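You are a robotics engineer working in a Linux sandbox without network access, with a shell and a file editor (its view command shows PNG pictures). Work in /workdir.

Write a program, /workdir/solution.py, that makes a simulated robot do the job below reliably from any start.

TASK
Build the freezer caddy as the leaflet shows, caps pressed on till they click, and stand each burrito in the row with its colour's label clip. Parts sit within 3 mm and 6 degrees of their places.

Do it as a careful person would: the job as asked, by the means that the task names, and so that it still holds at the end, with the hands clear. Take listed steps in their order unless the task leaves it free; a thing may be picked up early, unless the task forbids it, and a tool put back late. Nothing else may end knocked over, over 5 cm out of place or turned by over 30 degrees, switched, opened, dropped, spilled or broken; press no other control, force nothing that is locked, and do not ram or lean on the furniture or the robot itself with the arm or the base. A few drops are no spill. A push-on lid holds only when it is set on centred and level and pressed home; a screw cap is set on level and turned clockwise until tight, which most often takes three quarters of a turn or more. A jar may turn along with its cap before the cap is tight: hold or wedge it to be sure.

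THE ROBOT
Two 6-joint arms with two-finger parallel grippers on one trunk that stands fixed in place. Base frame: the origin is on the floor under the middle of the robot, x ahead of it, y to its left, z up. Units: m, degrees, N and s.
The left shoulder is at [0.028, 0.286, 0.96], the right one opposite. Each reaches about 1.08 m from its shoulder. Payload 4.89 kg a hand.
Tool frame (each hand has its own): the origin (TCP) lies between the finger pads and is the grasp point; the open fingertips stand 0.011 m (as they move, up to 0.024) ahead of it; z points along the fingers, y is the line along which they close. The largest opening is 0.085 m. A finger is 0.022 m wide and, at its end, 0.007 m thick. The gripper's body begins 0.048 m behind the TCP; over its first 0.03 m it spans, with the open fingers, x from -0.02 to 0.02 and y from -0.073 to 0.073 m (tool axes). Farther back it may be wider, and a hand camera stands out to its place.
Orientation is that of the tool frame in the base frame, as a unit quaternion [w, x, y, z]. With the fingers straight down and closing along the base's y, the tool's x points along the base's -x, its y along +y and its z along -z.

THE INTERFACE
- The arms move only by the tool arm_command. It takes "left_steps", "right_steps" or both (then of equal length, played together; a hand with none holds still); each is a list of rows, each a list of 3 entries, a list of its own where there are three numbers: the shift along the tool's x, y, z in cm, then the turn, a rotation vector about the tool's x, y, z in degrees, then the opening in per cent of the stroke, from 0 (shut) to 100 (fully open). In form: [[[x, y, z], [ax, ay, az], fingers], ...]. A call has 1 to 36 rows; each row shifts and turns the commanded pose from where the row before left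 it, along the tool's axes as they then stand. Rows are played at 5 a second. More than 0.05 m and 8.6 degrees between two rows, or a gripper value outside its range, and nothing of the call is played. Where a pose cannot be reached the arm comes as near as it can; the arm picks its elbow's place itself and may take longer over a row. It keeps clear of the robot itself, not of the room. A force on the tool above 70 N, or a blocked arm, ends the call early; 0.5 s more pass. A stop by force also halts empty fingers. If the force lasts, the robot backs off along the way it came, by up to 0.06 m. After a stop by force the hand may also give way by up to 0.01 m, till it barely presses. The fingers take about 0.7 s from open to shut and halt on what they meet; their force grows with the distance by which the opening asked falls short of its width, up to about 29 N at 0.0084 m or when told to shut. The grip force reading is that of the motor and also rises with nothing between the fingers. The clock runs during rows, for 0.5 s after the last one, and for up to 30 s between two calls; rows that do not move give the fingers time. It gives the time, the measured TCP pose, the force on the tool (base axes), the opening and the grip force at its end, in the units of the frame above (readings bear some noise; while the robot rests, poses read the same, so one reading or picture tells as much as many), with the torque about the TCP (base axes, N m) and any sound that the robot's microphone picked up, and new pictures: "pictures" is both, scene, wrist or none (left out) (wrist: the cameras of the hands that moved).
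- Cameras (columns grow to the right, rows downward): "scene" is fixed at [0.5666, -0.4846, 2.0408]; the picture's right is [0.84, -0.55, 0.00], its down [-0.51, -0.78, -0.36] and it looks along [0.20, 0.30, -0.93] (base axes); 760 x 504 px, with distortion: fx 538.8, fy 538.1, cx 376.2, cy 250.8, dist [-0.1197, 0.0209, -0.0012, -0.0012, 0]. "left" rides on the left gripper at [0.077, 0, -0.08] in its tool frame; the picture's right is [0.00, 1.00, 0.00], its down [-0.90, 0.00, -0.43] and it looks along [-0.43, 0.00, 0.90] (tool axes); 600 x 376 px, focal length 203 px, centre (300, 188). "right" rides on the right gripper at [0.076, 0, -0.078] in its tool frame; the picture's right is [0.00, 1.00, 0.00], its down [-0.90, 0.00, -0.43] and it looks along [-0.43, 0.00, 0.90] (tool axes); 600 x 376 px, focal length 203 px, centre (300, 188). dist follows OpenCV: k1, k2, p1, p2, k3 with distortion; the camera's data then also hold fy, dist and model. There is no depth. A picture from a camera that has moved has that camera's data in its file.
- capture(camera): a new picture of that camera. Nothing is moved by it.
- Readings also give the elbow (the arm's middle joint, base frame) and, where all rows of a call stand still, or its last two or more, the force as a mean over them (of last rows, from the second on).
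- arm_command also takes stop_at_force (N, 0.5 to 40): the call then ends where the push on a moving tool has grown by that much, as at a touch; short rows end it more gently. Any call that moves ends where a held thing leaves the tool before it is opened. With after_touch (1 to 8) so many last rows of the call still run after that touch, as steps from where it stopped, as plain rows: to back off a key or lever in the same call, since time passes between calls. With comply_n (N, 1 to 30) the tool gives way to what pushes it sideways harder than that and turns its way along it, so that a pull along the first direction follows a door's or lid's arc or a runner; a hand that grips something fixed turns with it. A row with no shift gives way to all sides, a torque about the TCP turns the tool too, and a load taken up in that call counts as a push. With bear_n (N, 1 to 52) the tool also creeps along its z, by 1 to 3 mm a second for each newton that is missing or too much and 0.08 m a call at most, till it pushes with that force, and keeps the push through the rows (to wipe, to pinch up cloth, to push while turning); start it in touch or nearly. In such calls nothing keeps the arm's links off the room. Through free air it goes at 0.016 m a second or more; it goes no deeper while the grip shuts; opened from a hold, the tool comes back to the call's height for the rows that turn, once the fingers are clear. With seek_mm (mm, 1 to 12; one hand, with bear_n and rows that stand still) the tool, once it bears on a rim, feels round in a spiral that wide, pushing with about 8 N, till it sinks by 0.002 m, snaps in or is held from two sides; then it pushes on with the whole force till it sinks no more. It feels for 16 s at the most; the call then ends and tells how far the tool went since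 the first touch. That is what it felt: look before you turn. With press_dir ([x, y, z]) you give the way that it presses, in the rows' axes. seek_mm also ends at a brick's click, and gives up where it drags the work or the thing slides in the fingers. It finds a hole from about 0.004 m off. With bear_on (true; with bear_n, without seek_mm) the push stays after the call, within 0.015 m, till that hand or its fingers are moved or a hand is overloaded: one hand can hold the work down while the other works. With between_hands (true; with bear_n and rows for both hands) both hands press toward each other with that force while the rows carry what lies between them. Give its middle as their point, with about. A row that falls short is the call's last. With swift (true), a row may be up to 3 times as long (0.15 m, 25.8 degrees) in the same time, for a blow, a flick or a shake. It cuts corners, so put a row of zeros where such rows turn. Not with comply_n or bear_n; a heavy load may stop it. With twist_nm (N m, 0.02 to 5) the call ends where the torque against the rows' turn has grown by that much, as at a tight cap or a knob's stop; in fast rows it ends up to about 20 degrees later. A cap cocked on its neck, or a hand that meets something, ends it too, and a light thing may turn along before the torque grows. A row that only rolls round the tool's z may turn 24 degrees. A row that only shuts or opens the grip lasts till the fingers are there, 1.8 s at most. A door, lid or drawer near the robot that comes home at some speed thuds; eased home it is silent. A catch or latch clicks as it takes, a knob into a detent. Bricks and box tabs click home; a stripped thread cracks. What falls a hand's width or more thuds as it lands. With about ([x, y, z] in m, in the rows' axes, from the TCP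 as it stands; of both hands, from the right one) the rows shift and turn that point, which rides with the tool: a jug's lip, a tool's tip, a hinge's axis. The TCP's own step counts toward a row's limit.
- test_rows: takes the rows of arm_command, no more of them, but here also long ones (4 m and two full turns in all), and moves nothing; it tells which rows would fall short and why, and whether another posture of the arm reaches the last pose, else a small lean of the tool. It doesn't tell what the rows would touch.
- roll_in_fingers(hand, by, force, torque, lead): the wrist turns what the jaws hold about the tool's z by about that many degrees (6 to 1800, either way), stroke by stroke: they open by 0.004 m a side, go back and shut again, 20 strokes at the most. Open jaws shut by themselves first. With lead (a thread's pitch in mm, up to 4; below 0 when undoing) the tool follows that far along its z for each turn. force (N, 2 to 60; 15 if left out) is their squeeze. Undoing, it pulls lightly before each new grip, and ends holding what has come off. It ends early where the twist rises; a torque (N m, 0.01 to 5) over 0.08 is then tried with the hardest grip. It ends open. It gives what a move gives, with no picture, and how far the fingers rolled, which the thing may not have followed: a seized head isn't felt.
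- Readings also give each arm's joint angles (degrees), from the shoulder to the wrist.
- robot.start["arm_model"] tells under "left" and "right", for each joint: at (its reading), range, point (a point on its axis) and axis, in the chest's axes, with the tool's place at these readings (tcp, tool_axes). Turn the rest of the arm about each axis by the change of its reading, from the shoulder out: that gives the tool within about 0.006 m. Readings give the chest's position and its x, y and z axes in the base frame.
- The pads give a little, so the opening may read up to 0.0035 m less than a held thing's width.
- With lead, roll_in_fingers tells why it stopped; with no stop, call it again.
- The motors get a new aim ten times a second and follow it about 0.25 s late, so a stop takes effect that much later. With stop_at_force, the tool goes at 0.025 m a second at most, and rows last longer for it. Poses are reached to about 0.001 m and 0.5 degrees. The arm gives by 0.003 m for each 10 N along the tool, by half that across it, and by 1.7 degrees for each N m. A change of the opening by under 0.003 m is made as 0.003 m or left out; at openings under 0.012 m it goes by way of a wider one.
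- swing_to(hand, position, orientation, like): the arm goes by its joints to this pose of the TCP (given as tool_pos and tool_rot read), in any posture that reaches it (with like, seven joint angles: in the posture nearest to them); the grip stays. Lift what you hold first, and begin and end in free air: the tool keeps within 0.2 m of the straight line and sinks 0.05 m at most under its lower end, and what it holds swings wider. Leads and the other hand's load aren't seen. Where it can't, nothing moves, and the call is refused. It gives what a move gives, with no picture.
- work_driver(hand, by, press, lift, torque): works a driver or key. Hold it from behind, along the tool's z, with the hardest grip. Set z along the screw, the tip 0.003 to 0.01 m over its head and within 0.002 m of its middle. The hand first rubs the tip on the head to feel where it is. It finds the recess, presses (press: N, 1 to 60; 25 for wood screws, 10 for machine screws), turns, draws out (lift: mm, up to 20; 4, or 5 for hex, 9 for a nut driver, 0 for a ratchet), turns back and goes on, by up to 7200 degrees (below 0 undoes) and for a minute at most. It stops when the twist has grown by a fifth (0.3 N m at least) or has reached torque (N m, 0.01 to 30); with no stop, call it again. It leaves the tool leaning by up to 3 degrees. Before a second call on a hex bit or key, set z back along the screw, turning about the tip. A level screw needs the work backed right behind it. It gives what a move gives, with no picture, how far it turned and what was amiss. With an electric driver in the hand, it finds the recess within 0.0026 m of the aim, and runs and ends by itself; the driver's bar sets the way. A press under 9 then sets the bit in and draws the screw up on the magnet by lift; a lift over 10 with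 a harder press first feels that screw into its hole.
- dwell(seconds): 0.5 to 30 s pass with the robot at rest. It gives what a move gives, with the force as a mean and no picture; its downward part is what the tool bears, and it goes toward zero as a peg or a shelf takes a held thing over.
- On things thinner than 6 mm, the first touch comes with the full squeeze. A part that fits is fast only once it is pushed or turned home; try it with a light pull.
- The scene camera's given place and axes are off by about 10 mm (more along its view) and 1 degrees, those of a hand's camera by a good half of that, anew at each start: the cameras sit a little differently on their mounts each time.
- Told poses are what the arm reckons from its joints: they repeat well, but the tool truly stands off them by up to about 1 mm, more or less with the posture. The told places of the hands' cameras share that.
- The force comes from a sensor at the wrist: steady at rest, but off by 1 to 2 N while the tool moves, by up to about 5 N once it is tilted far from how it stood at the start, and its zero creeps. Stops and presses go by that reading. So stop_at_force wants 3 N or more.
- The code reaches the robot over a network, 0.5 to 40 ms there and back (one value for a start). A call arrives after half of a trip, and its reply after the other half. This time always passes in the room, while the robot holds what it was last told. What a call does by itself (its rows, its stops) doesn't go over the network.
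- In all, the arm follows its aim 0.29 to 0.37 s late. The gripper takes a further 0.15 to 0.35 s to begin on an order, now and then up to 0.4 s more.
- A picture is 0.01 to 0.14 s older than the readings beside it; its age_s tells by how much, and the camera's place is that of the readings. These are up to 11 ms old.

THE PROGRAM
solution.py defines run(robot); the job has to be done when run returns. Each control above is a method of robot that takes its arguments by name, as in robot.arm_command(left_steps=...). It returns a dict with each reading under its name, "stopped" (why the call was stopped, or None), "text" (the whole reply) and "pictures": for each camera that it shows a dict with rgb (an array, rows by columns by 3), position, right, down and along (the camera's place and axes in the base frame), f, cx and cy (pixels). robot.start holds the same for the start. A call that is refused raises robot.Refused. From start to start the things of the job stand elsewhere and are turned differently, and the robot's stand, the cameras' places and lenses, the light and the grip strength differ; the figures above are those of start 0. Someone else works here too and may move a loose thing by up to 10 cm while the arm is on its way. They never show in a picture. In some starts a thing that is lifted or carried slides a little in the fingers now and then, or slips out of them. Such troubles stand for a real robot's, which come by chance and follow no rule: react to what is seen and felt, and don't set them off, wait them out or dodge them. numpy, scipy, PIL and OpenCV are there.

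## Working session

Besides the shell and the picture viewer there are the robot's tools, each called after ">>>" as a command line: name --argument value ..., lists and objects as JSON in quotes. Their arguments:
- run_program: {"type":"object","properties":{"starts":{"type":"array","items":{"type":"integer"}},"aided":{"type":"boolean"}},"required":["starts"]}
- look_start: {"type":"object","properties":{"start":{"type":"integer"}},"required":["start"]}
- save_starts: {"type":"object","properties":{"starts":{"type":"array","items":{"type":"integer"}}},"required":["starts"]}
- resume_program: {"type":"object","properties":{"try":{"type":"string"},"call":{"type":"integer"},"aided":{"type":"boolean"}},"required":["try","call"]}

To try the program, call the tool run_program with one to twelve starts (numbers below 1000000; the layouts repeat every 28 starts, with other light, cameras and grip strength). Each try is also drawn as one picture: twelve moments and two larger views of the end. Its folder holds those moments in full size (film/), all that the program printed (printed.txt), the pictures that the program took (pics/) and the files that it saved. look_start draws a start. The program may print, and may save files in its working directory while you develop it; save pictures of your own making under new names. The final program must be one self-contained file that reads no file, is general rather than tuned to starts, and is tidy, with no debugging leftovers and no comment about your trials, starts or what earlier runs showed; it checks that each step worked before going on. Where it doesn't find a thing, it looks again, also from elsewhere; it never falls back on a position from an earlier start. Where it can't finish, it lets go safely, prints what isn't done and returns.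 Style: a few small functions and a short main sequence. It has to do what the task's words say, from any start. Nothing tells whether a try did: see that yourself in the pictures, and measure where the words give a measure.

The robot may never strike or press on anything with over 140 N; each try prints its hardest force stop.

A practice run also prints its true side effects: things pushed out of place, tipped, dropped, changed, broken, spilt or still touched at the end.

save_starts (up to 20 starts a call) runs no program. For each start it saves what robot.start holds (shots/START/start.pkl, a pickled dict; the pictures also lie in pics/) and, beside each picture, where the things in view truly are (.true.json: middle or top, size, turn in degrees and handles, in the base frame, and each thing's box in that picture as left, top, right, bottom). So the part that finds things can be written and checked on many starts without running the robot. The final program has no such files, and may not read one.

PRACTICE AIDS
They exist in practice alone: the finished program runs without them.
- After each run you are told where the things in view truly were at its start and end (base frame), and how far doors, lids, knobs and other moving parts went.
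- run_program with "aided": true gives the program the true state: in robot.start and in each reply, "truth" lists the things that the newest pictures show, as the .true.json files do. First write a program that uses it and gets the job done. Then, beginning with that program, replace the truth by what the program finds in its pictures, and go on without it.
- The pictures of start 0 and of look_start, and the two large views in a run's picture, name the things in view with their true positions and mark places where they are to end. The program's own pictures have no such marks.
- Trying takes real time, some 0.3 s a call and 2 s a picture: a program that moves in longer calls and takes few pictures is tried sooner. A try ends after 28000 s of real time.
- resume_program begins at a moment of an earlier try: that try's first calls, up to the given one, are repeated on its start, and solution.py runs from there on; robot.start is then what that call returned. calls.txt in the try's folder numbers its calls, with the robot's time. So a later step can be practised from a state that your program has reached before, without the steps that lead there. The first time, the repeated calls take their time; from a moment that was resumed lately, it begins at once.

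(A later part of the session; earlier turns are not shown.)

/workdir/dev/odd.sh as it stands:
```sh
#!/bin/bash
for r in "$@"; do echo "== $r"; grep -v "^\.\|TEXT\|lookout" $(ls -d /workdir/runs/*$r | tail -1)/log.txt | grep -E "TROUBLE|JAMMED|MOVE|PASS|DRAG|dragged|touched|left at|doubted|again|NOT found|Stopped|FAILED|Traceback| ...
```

>>> run_program --starts '[3,9,14,19,22,26]' --aided true

```text
start 3: the program ran to its end; ended at 3032 s after 862 calls; force stops 0; side effects: none; picture: runs/027_start3/film.png
truly, at the start (base frame, m): caddy base middle [0.775, 0.08, 0.951], turned -72.0 degrees; side panel middle [0.687, 0.288, 0.948], turned -72.0 degrees; end panel middle [0.592, 0.258, 0.948], turned -72.0 degrees; short divider middle [0.777, -0.155, 0.948], turned -72.0 degrees; side panel middle [0.735, 0.304, 0.948], turned -72.0 degrees; end panel middle [0.64, 0.273, 0.948], turned -72.0 degrees; short divider middle [0.825, -0.14, 0.948], turned -72.0 degrees; long divider middle [0.872, -0.125, 0.948], turned -72.0 degrees; label clip middle [0.665, -0.061, 0.927], turned -144.0 degrees; frozen burrito middle [0.543, 0.403, 0.931], turned 18.0 degrees; frozen burrito middle [0.611, 0.442, 0.931], turned 19.0 degrees; frozen burrito middle [0.746, 0.484, 0.931], turned 3.0 degrees; label clip middle [0.979, -0.184, 0.927], turned -133.0 degrees; frozen burrito middle [0.781, -0.346, 0.931], turned 11.0 degrees; frozen burrito middle [0.852, -0.31, 0.931], turned -161.0 degrees; frozen burrito middle [1.044, -0.239, 0.931], turned -179.0 degrees
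truly, at the end (base frame, m): caddy base middle [0.775, 0.08, 0.951], turned -72.0 degrees; side panel middle [0.829, 0.098, 0.952], turned -72.0 degrees; end panel middle [0.673, -0.038, 0.912], turned 93.0 degrees; short divider middle [0.767, 0.108, 0.952], turned 17.0 degrees; side panel middle [0.722, 0.064, 0.952], turned -72.0 degrees; end panel middle [0.8, 0.001, 0.952], turned 18.0 degrees; short divider middle [0.779, -0.063, 0.912], turned -155.0 degrees; long divider middle [0.939, -0.077, 0.912], turned -65.0 degrees; label clip middle [0.663, 0.173, 0.927], turned -163.0 degrees; frozen burrito middle [0.543, 0.403, 0.931], turned 18.0 degrees; frozen burrito middle [0.611, 0.442, 0.931], turned 19.0 degrees; frozen burrito middle [0.746, 0.484, 0.931], turned 3.0 degrees; label clip middle [0.979, -0.184, 0.927], turned -133.0 degrees; frozen burrito middle [0.781, -0.346, 0.931], turned 11.0 degrees; frozen burrito middle [0.852, -0.31, 0.931], turned -161.0 degrees; frozen burrito middle [1.044, -0.239, 0.931], turned -179.0 degrees
Stopped, as the short divider is out of reach. Not in place: end panel, short divider, long divider, cap, cap, cap, cap, red clip, green clip, red burrito, red burrito, red burrito, green burrito, green burrito, green burrito.
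END calls 862 time 3032.2 cpu 942

start 9: the program ran to its end; ended at 3237 s after 997 calls; force stops 0; side effects: none; picture: runs/027_start9/film.png
truly, at the start (base frame, m): caddy base middle [0.846, -0.061, 0.951], turned -72.0 degrees; side panel middle [0.758, 0.147, 0.948], turned -72.0 degrees; end panel middle [0.663, 0.117, 0.948], turned -72.0 degrees; short divider middle [0.859, -0.302, 0.948], turned -64.0 degrees; side panel middle [0.806, 0.162, 0.948], turned -72.0 degrees; end panel middle [0.71, 0.132, 0.948], turned -72.0 degrees; short divider middle [0.904, -0.28, 0.948], turned -64.0 degrees; long divider middle [0.949, -0.258, 0.948], turned -64.0 degrees; label clip middle [0.786, -0.376, 0.927], turned -87.0 degrees; frozen burrito middle [0.609, 0.278, 0.931], turned 14.0 degrees; frozen burrito middle [0.681, 0.301, 0.931], turned 19.0 degrees; frozen burrito middle [0.828, 0.357, 0.931], turned 28.0 degrees; label clip middle [0.781, -0.203, 0.927], turned 150.0 degrees; frozen burrito middle [0.85, -0.474, 0.931], turned 13.0 degrees; frozen burrito middle [0.923, -0.451, 0.931], turned -161.0 degrees; frozen burrito middle [1.092, -0.388, 0.931], turned -141.0 degrees
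truly, at the end (base frame, m): caddy base middle [0.846, -0.059, 0.951], turned -73.0 degrees; side panel middle [0.9, -0.043, 0.952], turned -73.0 degrees; end panel middle [0.821, 0.021, 0.952], turned 17.0 degrees; short divider middle [0.838, -0.033, 0.952], turned -163.0 degrees; side panel middle [0.793, -0.076, 0.952], turned -73.0 degrees; end panel middle [0.871, -0.14, 0.952], turned 17.0 degrees; short divider middle [0.864, -0.107, 0.992], turned -6.0 degrees; long divider middle [0.767, 0.039, 0.973], turned 97.0 degrees; label clip middle [0.786, -0.376, 0.927], turned -87.0 degrees; frozen burrito middle [0.609, 0.278, 0.931], turned 14.0 degrees; frozen burrito middle [0.681, 0.301, 0.931], turned 19.0 degrees; frozen burrito middle [0.828, 0.357, 0.931], turned 28.0 degrees; label clip middle [0.76, -0.214, 0.915], turned 120.0 degrees; frozen burrito middle [0.85, -0.474, 0.931], turned 13.0 degrees; frozen burrito middle [0.923, -0.451, 0.931], turned -161.0 degrees; frozen burrito middle [1.092, -0.388, 0.931], turned -141.0 degrees
Stopped, as no long divider is in sight. Not in place: short divider, long divider, cap, cap, cap, cap, red clip, green clip, red burrito, red burrito, red burrito, green burrito, green burrito, green burrito.
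END calls 997 time 3236.9 cpu 536

start 14: the program ran to its end; ended at 2039 s after 613 calls; force stops 0; side effects: none; picture: runs/027_start14/film.png
truly, at the start (base frame, m): caddy base middle [0.81, 0.116, 0.951], turned -72.0 degrees; side panel middle [0.723, 0.324, 0.948], turned -72.0 degrees; end panel middle [0.627, 0.293, 0.948], turned -72.0 degrees; short divider middle [0.813, -0.12, 0.948], turned -72.0 degrees; side panel middle [0.77, 0.339, 0.948], turned -72.0 degrees; end panel middle [0.675, 0.308, 0.948], turned -72.0 degrees; short divider middle [0.86, -0.105, 0.948], turned -72.0 degrees; long divider middle [0.908, -0.089, 0.948], turned -72.0 degrees; label clip middle [0.745, -0.149, 0.935], turned -99.0 degrees; frozen burrito middle [0.578, 0.445, 0.931], turned 14.0 degrees; frozen burrito middle [0.773, 0.521, 0.931], turned 45.0 degrees; frozen burrito middle [0.676, 0.492, 0.931], turned 32.0 degrees; label clip middle [0.694, -0.054, 0.927], turned 160.0 degrees; frozen burrito middle [0.83, -0.311, 0.931], turned 21.0 degrees; frozen burrito middle [0.887, -0.275, 0.931], turned -161.0 degrees; frozen burrito middle [1.053, -0.196, 0.931], turned -159.0 degrees
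truly, at the end (base frame, m): caddy base middle [0.811, 0.115, 0.951], turned -72.0 degrees; side panel middle [0.757, 0.099, 0.952], turned 108.0 degrees; end panel middle [0.628, 0.29, 0.948], turned -71.0 degrees; short divider middle [0.813, -0.12, 0.948], turned -72.0 degrees; side panel middle [0.864, 0.133, 0.952], turned -72.0 degrees; end panel middle [0.692, 0.312, 0.939], turned -71.0 degrees; short divider middle [0.86, -0.105, 0.948], turned -72.0 degrees; long divider middle [0.908, -0.089, 0.948], turned -72.0 degrees; label clip middle [0.745, -0.149, 0.935], turned -99.0 degrees; frozen burrito middle [0.578, 0.445, 0.931], turned 14.0 degrees; frozen burrito middle [0.773, 0.521, 0.931], turned 45.0 degrees; frozen burrito middle [0.676, 0.492, 0.931], turned 32.0 degrees; label clip middle [0.694, -0.054, 0.927], turned 160.0 degrees; frozen burrito middle [0.83, -0.311, 0.931], turned 21.0 degrees; frozen burrito middle [0.887, -0.275, 0.931], turned -161.0 degrees; frozen burrito middle [1.053, -0.196, 0.931], turned -159.0 degrees
Stopped, as the end panel is out of reach. Not in place: end panel, end panel, short divider, short divider, long divider, cap, cap, cap, cap, red clip, green clip, red burrito, red burrito, red burrito, green burrito, green burrito, green burrito.
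END calls 613 time 2039.4 cpu 304

start 19: the program ran to its end; ended at 2713 s after 815 calls; force stops 0; side effects: none; picture: runs/027_start19/film.png
truly, at the start (base frame, m): caddy base middle [0.846, 0.08, 0.951], turned -72.0 degrees; side panel middle [0.758, 0.288, 0.948], turned -72.0 degrees; end panel middle [0.663, 0.258, 0.948], turned -72.0 degrees; short divider middle [0.848, -0.155, 0.948], turned -72.0 degrees; side panel middle [0.806, 0.304, 0.948], turned -72.0 degrees; end panel middle [0.71, 0.273, 0.948], turned -72.0 degrees; short divider middle [0.896, -0.14, 0.948], turned -72.0 degrees; long divider middle [0.943, -0.125, 0.948], turned -72.0 degrees; label clip middle [0.728, -0.089, 0.927], turned 6.0 degrees; frozen burrito middle [0.613, 0.401, 0.931], turned 8.0 degrees; frozen burrito middle [0.681, 0.442, 0.931], turned 19.0 degrees; frozen burrito middle [0.767, 0.479, 0.931], turned 32.0 degrees; label clip middle [0.703, -0.03, 0.927], turned 176.0 degrees; frozen burrito middle [0.857, -0.344, 0.931], turned 14.0 degrees; frozen burrito middle [0.923, -0.31, 0.931], turned -161.0 degrees; frozen burrito middle [1.051, -0.287, 0.931], turned -149.0 degrees
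truly, at the end (base frame, m): caddy base middle [0.846, 0.079, 0.951], turned -73.0 degrees; side panel middle [0.9, 0.096, 0.952], turned -73.0 degrees; end panel middle [0.822, 0.159, 0.952], turned -163.0 degrees; short divider middle [0.839, 0.106, 0.952], turned -163.0 degrees; side panel middle [0.793, 0.062, 0.952], turned 107.0 degrees; end panel middle [0.872, -0.001, 0.952], turned -163.0 degrees; short divider middle [0.855, 0.052, 0.952], turned -163.0 degrees; long divider middle [0.847, 0.079, 0.952], turned -73.0 degrees; label clip middle [0.728, -0.089, 0.927], turned 6.0 degrees; frozen burrito middle [0.613, 0.401, 0.931], turned 8.0 degrees; frozen burrito middle [0.681, 0.442, 0.931], turned 19.0 degrees; frozen burrito middle [0.767, 0.479, 0.931], turned 32.0 degrees; label clip middle [0.703, -0.03, 0.927], turned 176.0 degrees; frozen burrito middle [0.857, -0.344, 0.931], turned 14.0 degrees; frozen burrito middle [0.923, -0.31, 0.931], turned -161.0 degrees; frozen burrito middle [1.051, -0.287, 0.931], turned -149.0 degrees
END calls 815 time 2712.9 cpu 361

start 22: the program ran to its end; ended at 2594 s after 769 calls; force stops 0; side effects: none; picture: runs/027_start22/film.png
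truly, at the start (base frame, m): caddy base middle [0.81, 0.045, 0.951], turned -72.0 degrees; side panel middle [0.723, 0.253, 0.948], turned -72.0 degrees; end panel middle [0.627, 0.222, 0.948], turned -72.0 degrees; short divider middle [0.813, -0.191, 0.948], turned -72.0 degrees; side panel middle [0.77, 0.268, 0.948], turned -72.0 degrees; end panel middle [0.675, 0.238, 0.948], turned -72.0 degrees; short divider middle [0.86, -0.175, 0.948], turned -72.0 degrees; long divider middle [0.908, -0.16, 0.948], turned -72.0 degrees; label clip middle [0.932, -0.087, 0.915], turned -59.0 degrees; frozen burrito middle [0.574, 0.384, 0.931], turned 14.0 degrees; frozen burrito middle [0.646, 0.407, 0.931], turned 19.0 degrees; frozen burrito middle [0.808, 0.474, 0.931], turned 14.0 degrees; label clip middle [0.75, -0.234, 0.935], turned 99.0 degrees; frozen burrito middle [0.815, -0.368, 0.931], turned 13.0 degrees; frozen burrito middle [0.887, -0.345, 0.931], turned -161.0 degrees; frozen burrito middle [1.093, -0.286, 0.931], turned -143.0 degrees
truly, at the end (base frame, m): caddy base middle [0.811, 0.045, 0.951], turned -72.0 degrees; side panel middle [0.864, 0.062, 0.952], turned -72.0 degrees; end panel middle [0.785, 0.125, 0.952], turned -162.0 degrees; short divider middle [0.802, 0.071, 0.952], turned 18.0 degrees; side panel middle [0.757, 0.027, 0.952], turned -72.0 degrees; end panel middle [0.837, -0.035, 0.952], turned -162.0 degrees; short divider middle [0.861, -0.101, 0.936], turned -66.0 degrees; long divider middle [0.779, -0.203, 0.944], turned 106.0 degrees; label clip middle [0.932, -0.087, 0.915], turned -59.0 degrees; frozen burrito middle [0.574, 0.384, 0.931], turned 14.0 degrees; frozen burrito middle [0.646, 0.407, 0.931], turned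 19.0 degrees; frozen burrito middle [0.808, 0.474, 0.931], turned 14.0 degrees; label clip middle [0.726, -0.252, 0.915], turned 128.0 degrees; frozen burrito middle [0.815, -0.368, 0.931], turned 13.0 degrees; frozen burrito middle [0.887, -0.345, 0.931], turned -161.0 degrees; frozen burrito middle [1.093, -0.286, 0.931], turned -143.0 degrees
Stopped, as the long divider does not go into the rack. Not in place: short divider, long divider, cap, cap, cap, cap, red clip, green clip, red burrito, red burrito, red burrito, green burrito, green burrito, green burrito.
END calls 769 time 2594.1 cpu 417

start 26: the program ran to its end; ended at 2849 s after 850 calls; force stops 0; side effects: caddy cap3 on the floor; picture: runs/027_start26/film.png
truly, at the start (base frame, m): caddy base middle [0.775, 0.08, 0.951], turned -72.0 degrees; side panel middle [0.687, 0.288, 0.948], turned -72.0 degrees; end panel middle [0.592, 0.258, 0.948], turned -72.0 degrees; short divider middle [0.777, -0.155, 0.948], turned -72.0 degrees; side panel middle [0.735, 0.304, 0.948], turned -72.0 degrees; end panel middle [0.64, 0.273, 0.948], turned -72.0 degrees; short divider middle [0.825, -0.14, 0.948], turned -72.0 degrees; long divider middle [0.872, -0.125, 0.948], turned -72.0 degrees; label clip middle [0.968, -0.104, 0.927], turned 158.0 degrees; frozen burrito middle [0.547, 0.405, 0.931], turned 13.0 degrees; frozen burrito middle [0.611, 0.442, 0.931], turned 19.0 degrees; frozen burrito middle [0.827, 0.448, 0.931], turned 38.0 degrees; label clip middle [0.694, -0.112, 0.927], turned -72.0 degrees; frozen burrito middle [0.782, -0.335, 0.931], turned 15.0 degrees; frozen burrito middle [0.864, -0.322, 0.931], turned -152.0 degrees; frozen burrito middle [1.014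, -0.262, 0.931], turned -146.0 degrees
truly, at the end (base frame, m): caddy base middle [0.774, 0.08, 0.951], turned -73.0 degrees; side panel middle [0.828, 0.097, 0.952], turned -73.0 degrees; end panel middle [0.749, 0.161, 0.952], turned -163.0 degrees; short divider middle [0.782, 0.054, 0.952], turned 17.0 degrees; side panel middle [0.72, 0.064, 0.952], turned -73.0 degrees; end panel middle [0.799, 0.0, 0.952], turned 17.0 degrees; short divider middle [0.765, 0.107, 0.952], turned 17.0 degrees; long divider middle [0.774, 0.081, 0.952], turned 107.0 degrees; label clip middle [0.968, -0.104, 0.927], turned 158.0 degrees; frozen burrito middle [0.547, 0.405, 0.931], turned 13.0 degrees; frozen burrito middle [0.611, 0.442, 0.931], turned 19.0 degrees; frozen burrito middle [0.827, 0.448, 0.931], turned 38.0 degrees; label clip middle [0.67, -0.123, 0.927], turned -52.0 degrees; frozen burrito middle [0.782, -0.335, 0.931], turned 15.0 degrees; frozen burrito middle [0.864, -0.322, 0.931], turned -152.0 degrees; frozen burrito middle [1.014, -0.262, 0.931], turned -146.0 degrees
END calls 850 time 2848.8 cpu 489
```

```bash
cd /workdir; N=70 W=150 dev/odd.sh 027_start3 027_start9 027_start14
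```

```text
== 027_start3
INJECT ('carry', 7) row 7 at [-44 35 192] @53
 F side panel 0.8 askew @87 (-77 24 42 up+z yaw -0) TRUE[-0.8 -0.2 -0.1] tilt 0
INJECT ('carry', 6) row 6 at [-59 -33 191] @136
 F side panel 0.82 askew @169 (-94 1 15 up+y yaw -176) TRUE[-0.1 0 -1.4] tilt 90
PASS side panel @186 (-94 1 15 up+y yaw -176) TRUE[0.1 -0.2 -1.3] tilt 90 [L c18 t1 r-1 e79 s118 o76 g(40 0)] [L c324 t67 r-32 e103 s16 o76 g(40 0)] [
INJECT ('carry', 4) row 4 at [-119 -82 191] @232
 F end panel 0.85 @268 (46 -101 2 up+y yaw 0) TRUE[-0.1 -1.1 0] tilt 90
 F cap 0.77 @268 (52 -178 8 up+z yaw 48) 
 F cap 0.45 @268 (86 -144 8 up+z yaw -72) 
 F end panel 0.88 @318 (46 -101 2 up+y yaw 0) TRUE[-0.3 -1 0] tilt 90
 F cap 0.89 @318 (52 -177 8 up+z yaw -20) 
 F cap 0.83 @318 (86 -145 8 up+z yaw -71) 
MOVE red clip @342 (109 -147 17 up+z yaw -80) TRUE[0 -0.4 0] tilt 0 to @342 (120 -120 17 up+z yaw 90) TRUE[-11.1 -27.6 0] tilt 0 [R c10 t0 r0 e78 s8 o
INJECT ('carry', 3) row 3 at [121 -120 58] @356
 STOPPED row 3 (right hand): the held thing left the tool call 358
 F red clip 0.79 @390 (121 -120 17 up+z yaw 89) TRUE[-0.2 -1 0] tilt 0
MOVE cap @407 (85 -145 8 up+z yaw -69) to @407 (-40 -120 8 up+z yaw 105) [R c10 t10 r0 e87 s-14 o38 g(-4 21)] [R c9 t10 r0 e75 s2 o38 g(-4 21)]
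 left at 1.0 [1.1 0 0 0 0 -1.1] 
MOVE cap @420 (-40 -119 8 up+z yaw 104) to @420 (-40 -120 8 up+z yaw 105) [R c7 t0 r0 e62 s0 o38 g(-0 19)] [R c7 t0 r0 e63 s2 o38 g(-0 19)]
 left at 1.0 [-0.3 -0.7 0 0 0 -0.5] 
MOVE cap @433 (-39 -120 8 up+z yaw 105) to @433 (-40 -120 8 up+z yaw 105) [R c7 t0 r0 e63 s1 o38 g(-0 19)] [R c7 t0 r0 e63 s2 o38 g(-0 19)]
 left at 1.0 [0 0.2 0 0 0 -0.4] 
MOVE cap @446 (-40 -120 8 up+z yaw 105) to @446 (-40 -120 8 up+z yaw 105) [R c7 t0 r0 e63 s1 o38 g(-0 19)] [R c7 t0 r0 e63 s2 o38 g(-0 19)]
 left at 0.97 [1 0.6 0 0 0 0.1] 
MOVE cap @459 (-41 -119 8 up+z yaw 105) to @459 (-40 -120 8 up+z yaw 105) [R c7 t0 r0 e62 s2 o38 g(-0 19)] [R c7 t0 r0 e63 s2 o38 g(-0 19)]
 left at 0.97 [-0.3 0.1 0 0 0 -0.2] 
MOVE cap @472 (-40 -120 8 up+z yaw 105) to @472 (-40 -120 8 up+z yaw 105) [R c7 t0 r0 e63 s1 o38 g(-0 19)] [R c7 t0 r0 e63 s2 o38 g(-0 19)]
 left at 1.0 [0.3 0.5 0 0 0 -0.6] 
MOVE cap @483 (-41 -120 8 up+z yaw 104) to @483 (-40 -120 8 up+z yaw 105) [R c7 t0 r0 e62 s1 o38 g(-0 19)] [R c7 t0 r0 e63 s2 o38 g(-0 19)]
 left at 1.0 [0.7 0.1 0 0 0 -0.8] 
MOVE cap @496 (-40 -119 8 up+z yaw 104) to @496 (-40 -120 8 up+z yaw 105) [R c7 t0 r0 e62 s1 o38 g(-0 19)] [R c7 t0 r0 e63 s2 o38 g(-0 19)]
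 left at 1.0 [0.2 0.5 0 0 0 -0.1] 
MOVE cap @509 (-41 -120 8 up+z yaw 105) to @509 (-40 -120 8 up+z yaw 105) [R c7 t0 r0 e62 s1 o38 g(-0 19)] [R c7 t0 r0 e63 s2 o38 g(-0 19)]
 left at 1.0 [0.8 0.6 0 0 0 -0.3] 
MOVE cap @522 (-41 -119 8 up+z yaw 105) to @522 (-40 -120 8 up+z yaw 105) [R c7 t0 r0 e62 s1 o38 g(-0 19)] [R c7 t0 r0 e63 s2 o38 g(-0 19)]
 left at 1.0 [-0.1 0.5 0 0 0 -0.7] 
FAILED 3 end panel the end panel is out of reach @532
INJECT ('carry', 6) row 6 at [78 -7 190] @541
 F short divider 0.37 @577 (138 -38 2 up+y yaw 103) TRUE[0.4 -2.2 6] tilt 102
MOVE long divider @620 (227 33 38 up+z yaw 1) TRUE[-0.5 -0.9 0] tilt 0 to @620 (227 -67 38 up+z yaw 0) TRUE[-88.2 26.5 -30] tilt 102 [R c14 t0 r0 e26 
INJECT ('carry', 2) row 2 at [227 -34 143] @630
 F rack 0.36 @666 (227 -42 0 up+z yaw -0) 
 F long divider 0.76 askew @666 (215 -17 35 up+y yaw -15) TRUE[0 -0.8 -0.5] tilt 90
 F short divider 0.47 @666 (135 -39 2 up+y yaw 101) TRUE[-0.3 -1.5 7] tilt 103
 F rack 0.38 @719 (227 -43 0 up+z yaw 0) 
 F long divider 0.73 askew @719 (215 -17 34 up+y yaw -15) TRUE[0 -0.7 0.1] tilt 90
 F short divider 0.47 @719 (135 -39 2 up+y yaw 101) TRUE[-0.3 -1.4 7] tilt 103
MOVE red clip @719 (121 -120 17 up+z yaw 89) TRUE[-0.4 -0.3 0] tilt 0 to @719 (-120 -80 17 up+z yaw 90) TRUE[240.3 -40.8 0] tilt 0 [R c4 t15 r0 e89 s-
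 left at 0.9 [1.6 -0.1 0 0 0 -0.9] TRUE[-0.4 -1.2 0] tilt 0
DRAG end panel @734 (46 -101 2 up+y yaw 0) TRUE[-0.4 -0.9 0] tilt 90 to @734 (46 -121 2 up+y yaw 0) TRU 1 right [24 40 65 0 0 6]
 touched [-0.7 0.2 6.2 -0.4 0 -0.1] [-0.3 -0.1 1.2]
 dragged [-1.1 -0.1 6.2 -0.3 -0.1 -0.1] [0.5 0.9 3.9]
 left at 0.96 [0 0 -0.2 0 0.1 0] TRUE[-0.3 -1 0] tilt 90
DRAG long divider @740 (215 -17 34 up+y yaw -15) TRUE[0 -0.7 0.1] tilt 90 to @740 (195 63 34 up+y yaw -15) TRUE[4 right [11 38 68 -15 1 4]
 touched [1.8 -0.3 2.9 -0.1 0 0.2] [0.2 -1.1 2.1]
 dragged [2.2 0.1 4.9 -0.1 0 0.2] [-0.2 -0.7 0.6]
 left at 0.03 [-2.9 1.9 -4.1 0.9 -3.8 -5.6] TRUE[7 26 -33.8] tilt 90
TROUBLE the long divider did not stay where it was put @745
 F long divider 0.84 @778 (200 93 2 up+y yaw 7) TRUE[0.1 -0.3 0] tilt 90
DRAG short divider @797 (134 -39 2 up+y yaw 102) TRUE[0.5 -1.8 7] tilt 103 to @797 (154 -40 2 up+y yaw 72) TRUE[-1 2 right [18 53 41 0 0 57]
 touched [-0.8 0.3 -3.5 0.2 -0.1 0.3] [-0.2 -0.9 1.5]
 dragged [-1 0 4.4 -0.1 0 0.1] [-0.2 -0.2 0.6]
 left at 0.97 [-2.9 0 -13.8 0 25.4 -0] TRUE[-0.7 -0.6 0] tilt 90
DRAG end panel @803 (46 -121 2 up+y yaw 1) TRUE[-0.4 -0.8 0] tilt 90 to @803 (45 -131 2 up+y yaw -14) 1 left [-26 41 63 0 0 -4]
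 touched [0 -1.1 6.1 0.2 -0.1 0] [-0.8 -0.4 0.3]
 dragged [0.4 -0.4 6 0 -0.3 0.2] [0.2 -0.4 2.6]
 left at 0.96 [-0.2 0 1.3 0 0.2 0] TRUE[-0.7 0.2 0] tilt 90
DRAG long divider @812 (200 94 2 up+y yaw 7) TRUE[0.2 -0.6 0] tilt 90 to @812 (200 114 2 up+y yaw 7) TRUE[1 right [13 58 37 -15 1 2]
 touched [1.2 -1.4 3.2 -0.2 0.1 0.2] [0.1 0 2.5]
 dragged [1.2 -1.3 3.1 -0.2 0 0.2] [-0.7 -1.2 4.6]
== 027_start9
INJECT ('carry', 7) row 7 at [-48 41 190] @53
 F side panel 0.82 askew @87 (-40 33 13 up+y yaw -152) TRUE[0 0.2 0.9] tilt 90
PASS side panel @107 (-40 33 13 up-y yaw 28) TRUE[0.1 0 0.5] tilt 90 [R c66 t30 r1 e29 s114 o76 g(-30 0)] [R c301 t29 r-25 e58 s135 o76 g(-30 0)] [L c
INJECT ('carry', 4) row 4 at [-106 -19 168] @156
 F side panel 0.82 askew @189 (-170 -7 40 up+z yaw 180) TRUE[0.3 -0.3 0.4] tilt 2
INJECT ('carry', 7) row 7 at [-59 -35 192] @244
 F end panel 0.84 askew @280 (-154 -11 22 up-y yaw 16) TRUE[0.1 0.1 0.5] tilt 90
PASS end panel @298 (-154 -11 23 up-y yaw 16) TRUE[-0.2 0.1 0.3] tilt 90 [L c33 t8 r-0 e51 s138 o76 g(45 0)] [L c335 t67 r-43 e95 s-9 o76 g(45 0)] [R 
INJECT ('carry', 8) row 8 at [-107 -24 190] @346
 F end panel 0.92 @382 (-133 -63 2 up+y yaw -88) TRUE[-0.3 0.2 0] tilt 90
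PASS end panel @402 (-133 -63 2 up+y yaw -88) TRUE[-0.4 0 0] tilt 90 [L c38 t0 r0 e68 s-140 o76 g(40 0)] [L c303 t46 r-27 e54 s22 o76 g(40 0)] [R c326
 JAMMED (0, 0.0) True [-5.4 0.4 -20.4 0 0 0] [-0.4 -1 -1.6] 4.0
  x11
TROUBLE the end panel does not go home @501
 JAMMED (0, 0.0) True [-5.5 0.1 -17.8 0.1 -0.3 0.2] [-0.2 0 -1.5] 4.0
  x7
INJECT ('carry', 6) row 6 at [92 -27 191] @598
 F short divider 0.76 askew @634 (139 -51 2 up+y yaw -103) TRUE[-1.3 -0.7 0.3] tilt 90
 F green clip 0.7 @634 (123 -125 5 up+y yaw -168) TRUE[-0.9 -1.5 2] tilt 90
 F short divider 0.61 askew @667 (139 -50 2 up+y yaw -103) TRUE[-0.8 -1.3 -0.4] tilt 90
 F green clip 0.68 @667 (123 -125 5 up+y yaw -167) TRUE[-0.9 -1.8 2] tilt 90
MOVE long divider @667 (220 42 38 up+z yaw 9) TRUE[-1.1 -0.6 0] tilt 2 to @667 (235 -58 38 up+z yaw 9) TRUE[-8.4 49.2 0] tilt 0 [R c26 t25 r0 e21 s-70
 left at 0.74 [-0.4 0.7 0 0 0 0] TRUE[-4.2 -0.7 0] tilt 0
MOVE long divider @680 (234 -57 38 up+z yaw 9) TRUE[-4.2 -0.7 0] tilt 0 to @680 (-224 -76 38 up+z yaw -179) TRUE[362.3 24 -36] tilt 90 [R c3 t0 r0 e49
 left at 1.0 [-0.3 0.5 0 0 0 0.1] TRUE[-0.5 0 0] tilt 0
MOVE short divider @695 (228 -8 38 up+z yaw 9) TRUE[-0.8 0.4 0] tilt 0 to @695 (235 -58 38 up+z yaw 9) TRUE[-8.1 50.2 0] tilt 0 [R c7 t0 r0 e30 s-64 o
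 left at 0.99 [-0.4 0.1 0 0 0 0.1] TRUE[-1.1 0 0] tilt 0
PASS short divider @707 (139 -50 2 up+y yaw -103) TRUE[-0.8 -1.3 -0.4] tilt 90 [L c71 t28 r-0 e24 s-142 o76 g(50 0)] [L c326 t49 r-47 e77 s14 o76 g(50
INJECT ('carry', 9) row 9 at [28 -2 170] @755
 NOT F short divider 0.24 askew @791 (75 12 56 up+x yaw 120) TRUE[-25.1 -7.1 26] tilt 35
 NOT F short divider 0.24 askew @791 (75 12 56 up+x yaw 120) TRUE[-25.1 -7.1 26] tilt 35
TROUBLE no short divider is in sight @791
 NOT F short divider 0.3 @825 (218 45 38 up+z yaw 14) TRUE[-168.2 -40 44] tilt 35
 NOT F short divider 0.3 @825 (218 45 38 up+z yaw 14) TRUE[-168.1 -40 44] tilt 35
TROUBLE no short divider is in sight @825
 NOT F short divider 0.64 askew @861 (210 -174 29 up+z yaw 3) TRUE[-160.7 178.7 53] tilt 35
 NOT F short divider 0.64 askew @861 (210 -174 29 up+z yaw 3) TRUE[-160.7 178.7 53] tilt 35
TROUBLE no short divider is in sight @861
FAILED 5 short divider no short divider is in sight @861
INJECT ('carry', 7) row 7 at [-60 -20 178] @873
 NOT F long divider 0.35 askew @905 (43 28 59 up+z yaw 79) TRUE[6.2 -24 22.9] tilt 35
 NOT F short divider 0.54 @905 (67 16 38 up+z yaw 78) TRUE[-18 -12.3 44] tilt 35
 NOT F long divider 0.35 askew @905 (43 28 59 up+z yaw 79) TRUE[6.2 -24 22.9] tilt 35
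 NOT F short divider 0.54 @905 (67 16 38 up+z yaw 78) TRUE[-18 -12.3 44] tilt 35
TROUBLE no long divider is in sight @905
 NOT F long divider 0.22 @939 (-119 -31 38 up+z yaw 21) TRUE[-0.6 -10.2 29] tilt 60
 NOT F short divider 0.2 @939 (217 45 38 up+z yaw 14) TRUE[-167.4 -41.6 44] tilt 35
 NOT F long divider 0.22 @939 (-119 -31 38 up+z yaw 21) TRUE[-0.6 -10.2 29] tilt 60
 NOT F short divider 0.2 @939 (217 46 38 up+z yaw 15) TRUE[-167.5 -42 44] tilt 35
TROUBLE no long divider is in sight @939
 NOT F long divider 0.25 @975 (2 21 2 up+y yaw 55) TRUE[-31.5 -20.7 40] tilt 0
 F short divider 0.39 @975 (-48 -15 2 up+y yaw 18) TRUE[19.2 16 40] tilt 0
 NOT F long divider 0.21 @995 (-220 -31 38 up+z yaw 6) TRUE[101.6 -15.1 25] tilt 69
 NOT F short divider 0.27 askew @995 (-204 197 71 up-x yaw 178) TRUE[85.3 -242.7 -7.9] tilt 69
TROUBLE no long divider is in sight @995
FAILED 6 long divider no long divider is in sight @995
Stopped, as no long divider is in sight Not in place: short divider, long divider, cap, cap, cap, cap, red clip, green clip, red burrito, red burrito,
== 027_start14
INJECT ('carry', 2) row 2 at [-141 6 179] @53
 NOT F side panel 0.26 @87 (-165 -8 38 up+z yaw -1) TRUE[-14.5 16.7 -5] tilt 37
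 NOT F side panel 0.26 @87 (-165 -8 38 up+z yaw -1) TRUE[-14.5 16.7 -5] tilt 37
TROUBLE the left arm did not arrive: row 22 (left hand): the force on the tool changed by as much as was asked; the commanded pose now lies on the row
 F side panel 0.81 askew @124 (-179 8 34 up+z yaw -179) TRUE[-0.5 1.8 -1] tilt 37
MOVE side panel @140 (-221 30 38 up+z yaw 1) TRUE[0.4 -0.6 0] tilt 2 to @140 (-220 -21 38 up+z yaw 0) TRUE[-0.4 -49.6 0] tilt 0 [L c19 t0 r0 e78 s-81 
TROUBLE the side panel does not go into the rack @162
 JAMMED (0, 0.0) True [-3.7 0 -31.6 0 0.2 0.2] [-0.2 0.9 -0.1] 4.1
  x2
INJECT ('carry', 9) row 9 at [23 -56 185] @230
 F side panel 0.86 askew @263 (-50 -10 15 up-y yaw -25) TRUE[-0.6 0.6 -1.1] tilt 90
PASS side panel @281 (-50 -10 15 up-y yaw -25) TRUE[-0.7 0.4 -1.1] tilt 90 [L c24 t0 r-0 e62 s95 o76 g(-40 0)] [L c303 t58 r-1 e102 s-99 o76 g(-40 0)]
INJECT ('carry', 9) row 9 at [-49 -33 192] @332
 F end panel 0.76 askew @365 (-146 2 26 up+y yaw 28) TRUE[-0.6 0.2 -1.3] tilt 72
PASS end panel @382 (-146 2 26 up+y yaw 28) TRUE[-0.6 0.1 -1.5] tilt 72 [L c38 t25 r-17 e33 s-40 o76 g(20 0)] [L c302 t45 r-26 e47 s-9 o76 g(20 0)] [R
 STOPPED row 1 (left hand): the held thing left the tool call 403
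 F end panel 0.8 askew @438 (-216 -73 34 up+y yaw 9) TRUE[-1 0.6 -0.2] tilt 90
PASS end panel @452 (-216 -73 35 up+y yaw 9) TRUE[-0.7 0.5 -0.6] tilt 90 [L c29 t1 r1 e88 s-62 o76 g(40 0)] [L c314 t43 r-41 e83 s0 o76 g(40 0)] [R c3
TROUBLE the end panel was not grasped @462
 F end panel 0.7 askew @494 (-217 -54 30 up+y yaw 1) TRUE[-1.2 0.4 -0.8] tilt 48
TROUBLE the end panel is out of reach @508
FAILED 2 end panel the end panel is out of reach @508
TROUBLE the end panel is out of reach @508
TROUBLE the end panel is out of reach @543
TROUBLE the end panel is out of reach @576
TROUBLE the end panel is out of reach @611
FAILED 3 end panel the end panel is out of reach @611
Stopped, as the end panel is out of reach Not in place: end panel, end panel, short divider, short divider, long divider, cap, cap, cap, cap, red clip
```

```bash
cd /workdir && N=70 W=150 dev/odd.sh 027_start19 027_start22 027_start26
```

```text
== 027_start19
INJECT ('carry', 7) row 7 at [-46 32 189] @51
 F side panel 0.82 askew @83 (-86 15 43 up+z yaw -179) TRUE[-0.5 0.5 -0.8] tilt 0
INJECT ('carry', 5) row 5 at [-83 -34 179] @133
 F side panel 0.86 askew @165 (-120 8 26 up+y yaw 178) TRUE[-0.2 0.4 -1] tilt 90
PASS side panel @182 (-120 8 26 up+y yaw 178) TRUE[0 0.2 -0.8] tilt 90 [L c14 t8 r-0 e53 s113 o76 g(20 0)] [L c305 t41 r-32 e59 s1 o76 g(20 0)] [R c33
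 STOPPED row 8 (left hand): the held thing left the tool call 195
 F side panel 0.85 askew @227 (-131 9 27 up+y yaw 178) TRUE[-0.1 0.2 -0.7] tilt 90
PASS side panel @243 (-131 9 27 up-y yaw -2) TRUE[0.3 0.2 -0.6] tilt 90 [L c9 t9 r-0 e51 s114 o76 g(-0 0)] [L c292 t60 r6 e95 s-17 o76 g(-0 0)] [R c32
INJECT ('carry', 3) row 3 at [-164 -67 190] @294
 F end panel 0.85 askew @326 (-149 -82 32 up-y yaw -146) TRUE[0.4 -0.2 -0.6] tilt 80
PASS end panel @342 (-149 -82 32 up+y yaw 34) TRUE[0.3 0 -0.7] tilt 80 [L c29 t12 r-10 e66 s-30 o70 g(-5 0)] [L c303 t61 r-13 e95 s-78 o70 g(-5 0)] [R
 JAMMED (0, 0.0) True [-15.2 -0.3 -56 0.3 0.1 0] [-2.6 -0.9 0] 3.9
  x2
INJECT ('carry', 6) row 6 at [-151 -66 144] @407
 F end panel 0.81 askew @439 (-157 -11 25 up+y yaw 143) TRUE[-0.3 0.6 -1.1] tilt 102
PASS end panel @457 (-157 -11 25 up-y yaw -37) TRUE[0 0.5 -0.8] tilt 102 [L c34 t12 r11 e48 s79 o76 g(25 0)] [L c314 t47 r-37 e75 s16 o76 g(25 0)] [R 
INJECT ('carry', 8) row 8 at [33 -31 190] @507
 F short divider 0.82 askew @542 (114 25 47 up-x yaw 13) TRUE[0.6 0.6 -0.4] tilt 78
MOVE long divider @560 (228 20 38 up+z yaw 0) TRUE[-0.3 0 0] tilt 0 to @560 (-227 -82 38 up+z yaw -0) TRUE[341.7 107.6 9] tilt 78 [L c91 t45 r0 e19 s1
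 left at 1.0 [-1.4 -0.7 0 0 0 -0] TRUE[0.1 0.5 0] tilt 0
PASS short divider @576 (115 25 47 up-x yaw 12) TRUE[12.1 -2 -5.4] tilt 79 [R c49 t24 r-12 e21 s95 o76 g(10 0)] [R c303 t64 r-8 e69 s-115 o76 g(10 0)]
TROUBLE the right arm would not reach @585
PASS short divider @585 (120 22 49 up-x yaw 9) TRUE[7.2 1.5 -7] tilt 79 [R c43 t33 r-11 e22 s98 o76 g(5 0)] [R c308 t50 r-24 e50 s-119 o76 g(5 0)] [L 
INJECT ('carry', 6) row 6 at [100 -39 200] @632
 F short divider 0.87 @664 (142 -80 2 up+y yaw 85) TRUE[0.4 -0.3 0] tilt 90
PASS short divider @683 (142 -80 2 up+y yaw 85) TRUE[0.4 -0.3 0] tilt 90 [R c38 t0 r0 e52 s0 o73 g(-20 0)] [R c320 t43 r-41 e50 s101 o73 g(-20 0)] [L 
INJECT ('carry', 6) row 6 at [-85 -37 179] @728
 F long divider 0.78 askew @760 (-122 -38 62 up-y yaw 33) TRUE[-0.6 0.2 -0.3] tilt 76
PASS long divider @777 (-122 -38 62 up-y yaw 33) TRUE[-0.4 0.2 -0.3] tilt 76 [R c46 t40 r-14 e42 s112 o76 g(40 0)] [R c308 t45 r-26 e58 s-125 o76 g(40
== 027_start22
INJECT ('carry', 6) row 6 at [-65 35 192] @55
 F side panel 0.84 askew @88 (-97 27 42 up+z yaw 1) TRUE[-0.6 -0.4 -0.3] tilt 6
INJECT ('carry', 9) row 9 at [-1 -54 192] @141
 F side panel 0.76 askew @174 (-43 -39 43 up+z yaw 179) TRUE[-0.2 -0.6 -0.9] tilt 11
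INJECT ('carry', 7) row 7 at [-60 -55 191] @228
 F end panel 0.95 @264 (-145 -66 2 up+y yaw 95) TRUE[0 -0.3 0] tilt 90
 JAMMED (0, 0.0) True [-24.8 0.4 -52.1 0 0 0.4] [0 -1.5 -0.3] 4.0
MOVE cap @311 (-124 -158 8 up+z yaw -73) to @311 (-80 -120 8 up+z yaw 105) [R c7 t0 r0 e63 s1 o38 g(-0 19)] [R c7 t0 r0 e58 s3 o38 g(-0 19)]
INJECT ('carry', 9) row 4 at [-80 -120 42] @321
 STOPPED row 3 (right hand): the held thing left the tool call 323
 F cap 0.97 @357 (-78 -122 8 up+z yaw -73) 
 F cap 0.95 @357 (68 -115 8 up+z yaw -72) 
 F cap 0.97 @389 (68 -115 8 up+z yaw -72) 
 F cap 0.96 @389 (-78 -122 8 up+z yaw -72) 
MOVE cap @389 (-78 -122 8 up+z yaw -72) to @389 (-40 -120 8 up+z yaw 105) [R c7 t0 r0 e59 s6 o38 g(-0 19)] [R c8 t0 r0 e62 s6 o38 g(-0 19)]
 left at 1.0 [-0.7 -0.1 0 0 0 -0.2] 
DRAG end panel @405 (-145 -66 2 up+y yaw 95) TRUE[-0.2 0.1 0] tilt 90 to @405 (-265 134 2 up+y yaw 95) TRUE[119 14 left [-11 30 81 0 0 -34]
 touched [-0.4 0.1 6.4 0.2 0.2 0.3] [0.6 0 1.4]
 dragged [-0.6 -1 6.3 0.1 0.1 0.3] [1.3 -1.4 5.3]
 left at 0.03 [-5.9 0 2 0 1 -0] TRUE[10.7 3.1 0] tilt 90
TROUBLE the end panel did not stay where it was put @414
 F end panel 0.86 @447 (-251 133 2 up+y yaw 141) TRUE[-0.4 -1.4 0] tilt 90
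PASS end panel @465 (-252 132 2 up+y yaw 141) TRUE[-0.2 -1 0] tilt 90 [L c18 t0 r0 e54 s64 o76 g(20 0)] [L c302 t45 r-26 e68 s13 o76 g(20 0)] [R c328 
INJECT ('carry', 3) row 3 at [139 -47 191] @516
 F short divider 0.84 askew @552 (167 -54 29 up+y yaw -3) TRUE[-0.6 0 -0.3] tilt 56
INJECT ('carry', 6) row 6 at [99 -8 191] @607
 NOT F short divider 0.64 @643 (140 -5 38 up+z yaw 9) TRUE[12.4 4.4 -4] tilt 19
 NOT F short divider 0.64 @643 (140 -5 38 up+z yaw 9) TRUE[12.4 4.4 -4] tilt 19
TROUBLE no short divider is in sight @643
 NOT F short divider 0.31 @677 (148 2 38 up+z yaw 16) TRUE[4.6 -2.2 -4] tilt 19
 NOT F short divider 0.31 @677 (148 2 38 up+z yaw 16) TRUE[4.7 -2.1 -4] tilt 19
TROUBLE no short divider is in sight @677
 F short divider 0.82 askew @713 (152 0 35 up+z yaw -161) TRUE[0 -0.3 -1.3] tilt 19
MOVE long divider @731 (226 32 38 up+z yaw -0) TRUE[-1.2 -0.5 0] tilt 2 to @731 (225 -70 38 up+z yaw -0) TRUE[-72.3 69.9 -4] tilt 19 [R c85 t45 r0 e30
TROUBLE the long divider does not go into the rack @753
FAILED 5 short divider the long divider does not go into the rack @753
Stopped, as the long divider does not go into the rack Not in place: short divider, long divider, cap, cap, cap, cap, red clip, green clip, red burrit
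MOVE long divider @753 (225 -75 78 up+z yaw -0) TRUE[-0.7 -0.3 1] tilt 1 to @753 (225 -70 38 up+z yaw -0) TRUE[-0.8 -4.6 41] tilt 1 [R c0 t45 r-0 e50 
== 027_start26
INJECT ('carry', 8) row 8 at [-29 46 191] @51
 F side panel 0.85 askew @85 (-62 12 15 up-y yaw -180) TRUE[0.7 0 -0.7] tilt 90
PASS side panel @102 (-62 12 15 up+y yaw 0) TRUE[0.7 0.1 -0.9] tilt 90 [R c48 t15 r1 e32 s-96 o76 g(45 0)] [R c342 t46 r-46 e52 s-157 o76 g(45 0)] [L 
INJECT ('carry', 5) row 5 at [-84 -24 178] @148
 F side panel 0.75 askew @181 (-127 -12 33 up+y yaw -7) TRUE[0.5 -0.3 -0.5] tilt 47
INJECT ('carry', 7) row 7 at [-72 -60 191] @234
 F end panel 0.95 @270 (-80 -130 2 up+y yaw 108) TRUE[1.3 -1 0] tilt 90
 F end panel 0.9 @286 (-80 -130 2 up+y yaw 108) TRUE[1.2 -0.8 0] tilt 90
PASS end panel @310 (-80 -130 2 up+y yaw 108) TRUE[1.2 -0.8 0] tilt 90 [R c20 t0 r0 e72 s2 o76 g(-40 0)] [R c316 t45 r-36 e60 s104 o76 g(-40 0)] [L c3
INJECT ('carry', 9) row 9 at [-124 -85 152] @324
 F end panel 0.8 askew @360 (-141 -92 20 up-y yaw -35) TRUE[0.9 0.3 -1.4] tilt 90
 F cap 0.93 @360 (-117 -171 8 up+z yaw -74) 
 F end panel 0.78 askew @390 (-141 -92 20 up-y yaw -35) TRUE[0.5 0.6 -1.5] tilt 90
 F cap 0.92 @390 (-116 -171 8 up+z yaw -71) 
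PASS end panel @390 (-141 -92 20 up-y yaw -35) TRUE[0.5 0.6 -1.5] tilt 90 [R c27 t5 r-1 e35 s35 o76 g(45 0)] [R c333 t45 r-45 e47 s-141 o76 g(45 0)] [
INJECT ('carry', 9) row 9 at [11 -13 180] @435
 F short divider 0.87 @471 (-36 -175 2 up+y yaw -13) TRUE[1.4 0.3 0] tilt 90
 NOT F cap 0.17 askew @471 (-105 -221 160 up-z yaw -90) 
 F short divider 0.89 @487 (-35 -175 2 up+y yaw -13) TRUE[0.9 0.1 0] tilt 90
 NOT F cap 0.17 askew @487 (-40 -206 159 up-z yaw -101) 
PASS short divider @510 (-35 -175 2 up+y yaw -13) TRUE[0.9 0.1 0] tilt 90 [L c23 t0 r0 e86 s-61 o76 g(40 0)] [L c303 t46 r-27 e72 s8 o76 g(40 0)] [R c
INJECT ('carry', 8) row 8 at [-79 -116 159] @522
 F short divider 0.82 askew @555 (-108 -129 2 up-y yaw 168) TRUE[0.3 0.8 0.2] tilt 90
 NOT F cap 0.18 askew @555 (-92 -210 159 up+z yaw -42) 
 F short divider 0.86 @571 (-108 -128 2 up+y yaw -12) TRUE[0.8 0.4 0] tilt 90
 NOT F cap 0.14 @571 (175 13 20 up+y yaw -91) 
PASS short divider @571 (-108 -128 2 up+y yaw -12) TRUE[0.8 0.4 0] tilt 90 [L c24 t0 r0 e99 s-74 o76 g(-40 0)] [L c306 t46 r-27 e98 s-75 o76 g(-40 0)]
 JAMMED (0, 0.0) True [-8.4 -0.3 -30.2 0 -0.5 -0.1] [0.4 0.4 -0.3] 4.0
  x3
INJECT ('carry', 7) row 7 at 59 @640
 F long divider 0.77 askew @676 (129 -69 7 up+y yaw -106) TRUE[0.3 -0.3 -1.2] tilt 98
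 F green clip 0.77 @676 (156 -158 17 up+z yaw 22) TRUE[2 -0.5 0] tilt 0
 F cap 0.69 @676 (126 -169 8 up+z yaw -21) 
 NOT F cap 0.13 askew @676 (-92 -211 160 up+z yaw -83) 
 F long divider 0.73 askew @727 (129 -69 8 up-y yaw 74) TRUE[0.2 -0.7 -1.8] tilt 98
 F green clip 0.74 @727 (158 -158 17 up+z yaw 24) TRUE[0.7 -0.6 0] tilt 0
 F cap 0.65 @727 (127 -169 8 up+z yaw -23) 
 NOT F cap 0.8 askew @727 (-48 -208 158 up+z yaw -88) 
PASS long divider @727 (129 -69 8 up-y yaw 74) TRUE[0.2 -0.7 -1.8] tilt 98 [R c58 t8 r8 e70 s160 o76 g(56 0)] [R c318 t45 r-35 e78 s-132 o76 g(56 0)] 
TROUBLE the long divider was not grasped @738
 F cap 0.41 askew @771 (-536 -191 141 up+z yaw -75) 
 NOT F cap 0.13 askew @780 (85 -55 82 up+z yaw -0) 
PASS long divider @780 (128 -67 2 up-y yaw 79) TRUE[1.2 -0.1 -0.5] tilt 90 [R c67 t0 r-0 e78 s168 o70 g(70 0)] [R c315 t44 r-34 e78 s-129 o70 g(70 0)]
TROUBLE no free way for the right arm @787
 NOT F cap 0.1 askew @821 (386 -216 154 up+z yaw -80) 
 NOT F cap 0.1 askew @821 (386 -216 154 up+z yaw -80) 
PASS long divider @821 (185 -19 218 up+y yaw 60) TRUE[0.9 0.3 -1.4] tilt 91 [R c0 t25 r0 e34 s-25 o70 g(70 0)] [R c315 t44 r-34 e78 s-129 o70 g(70 0)]
```

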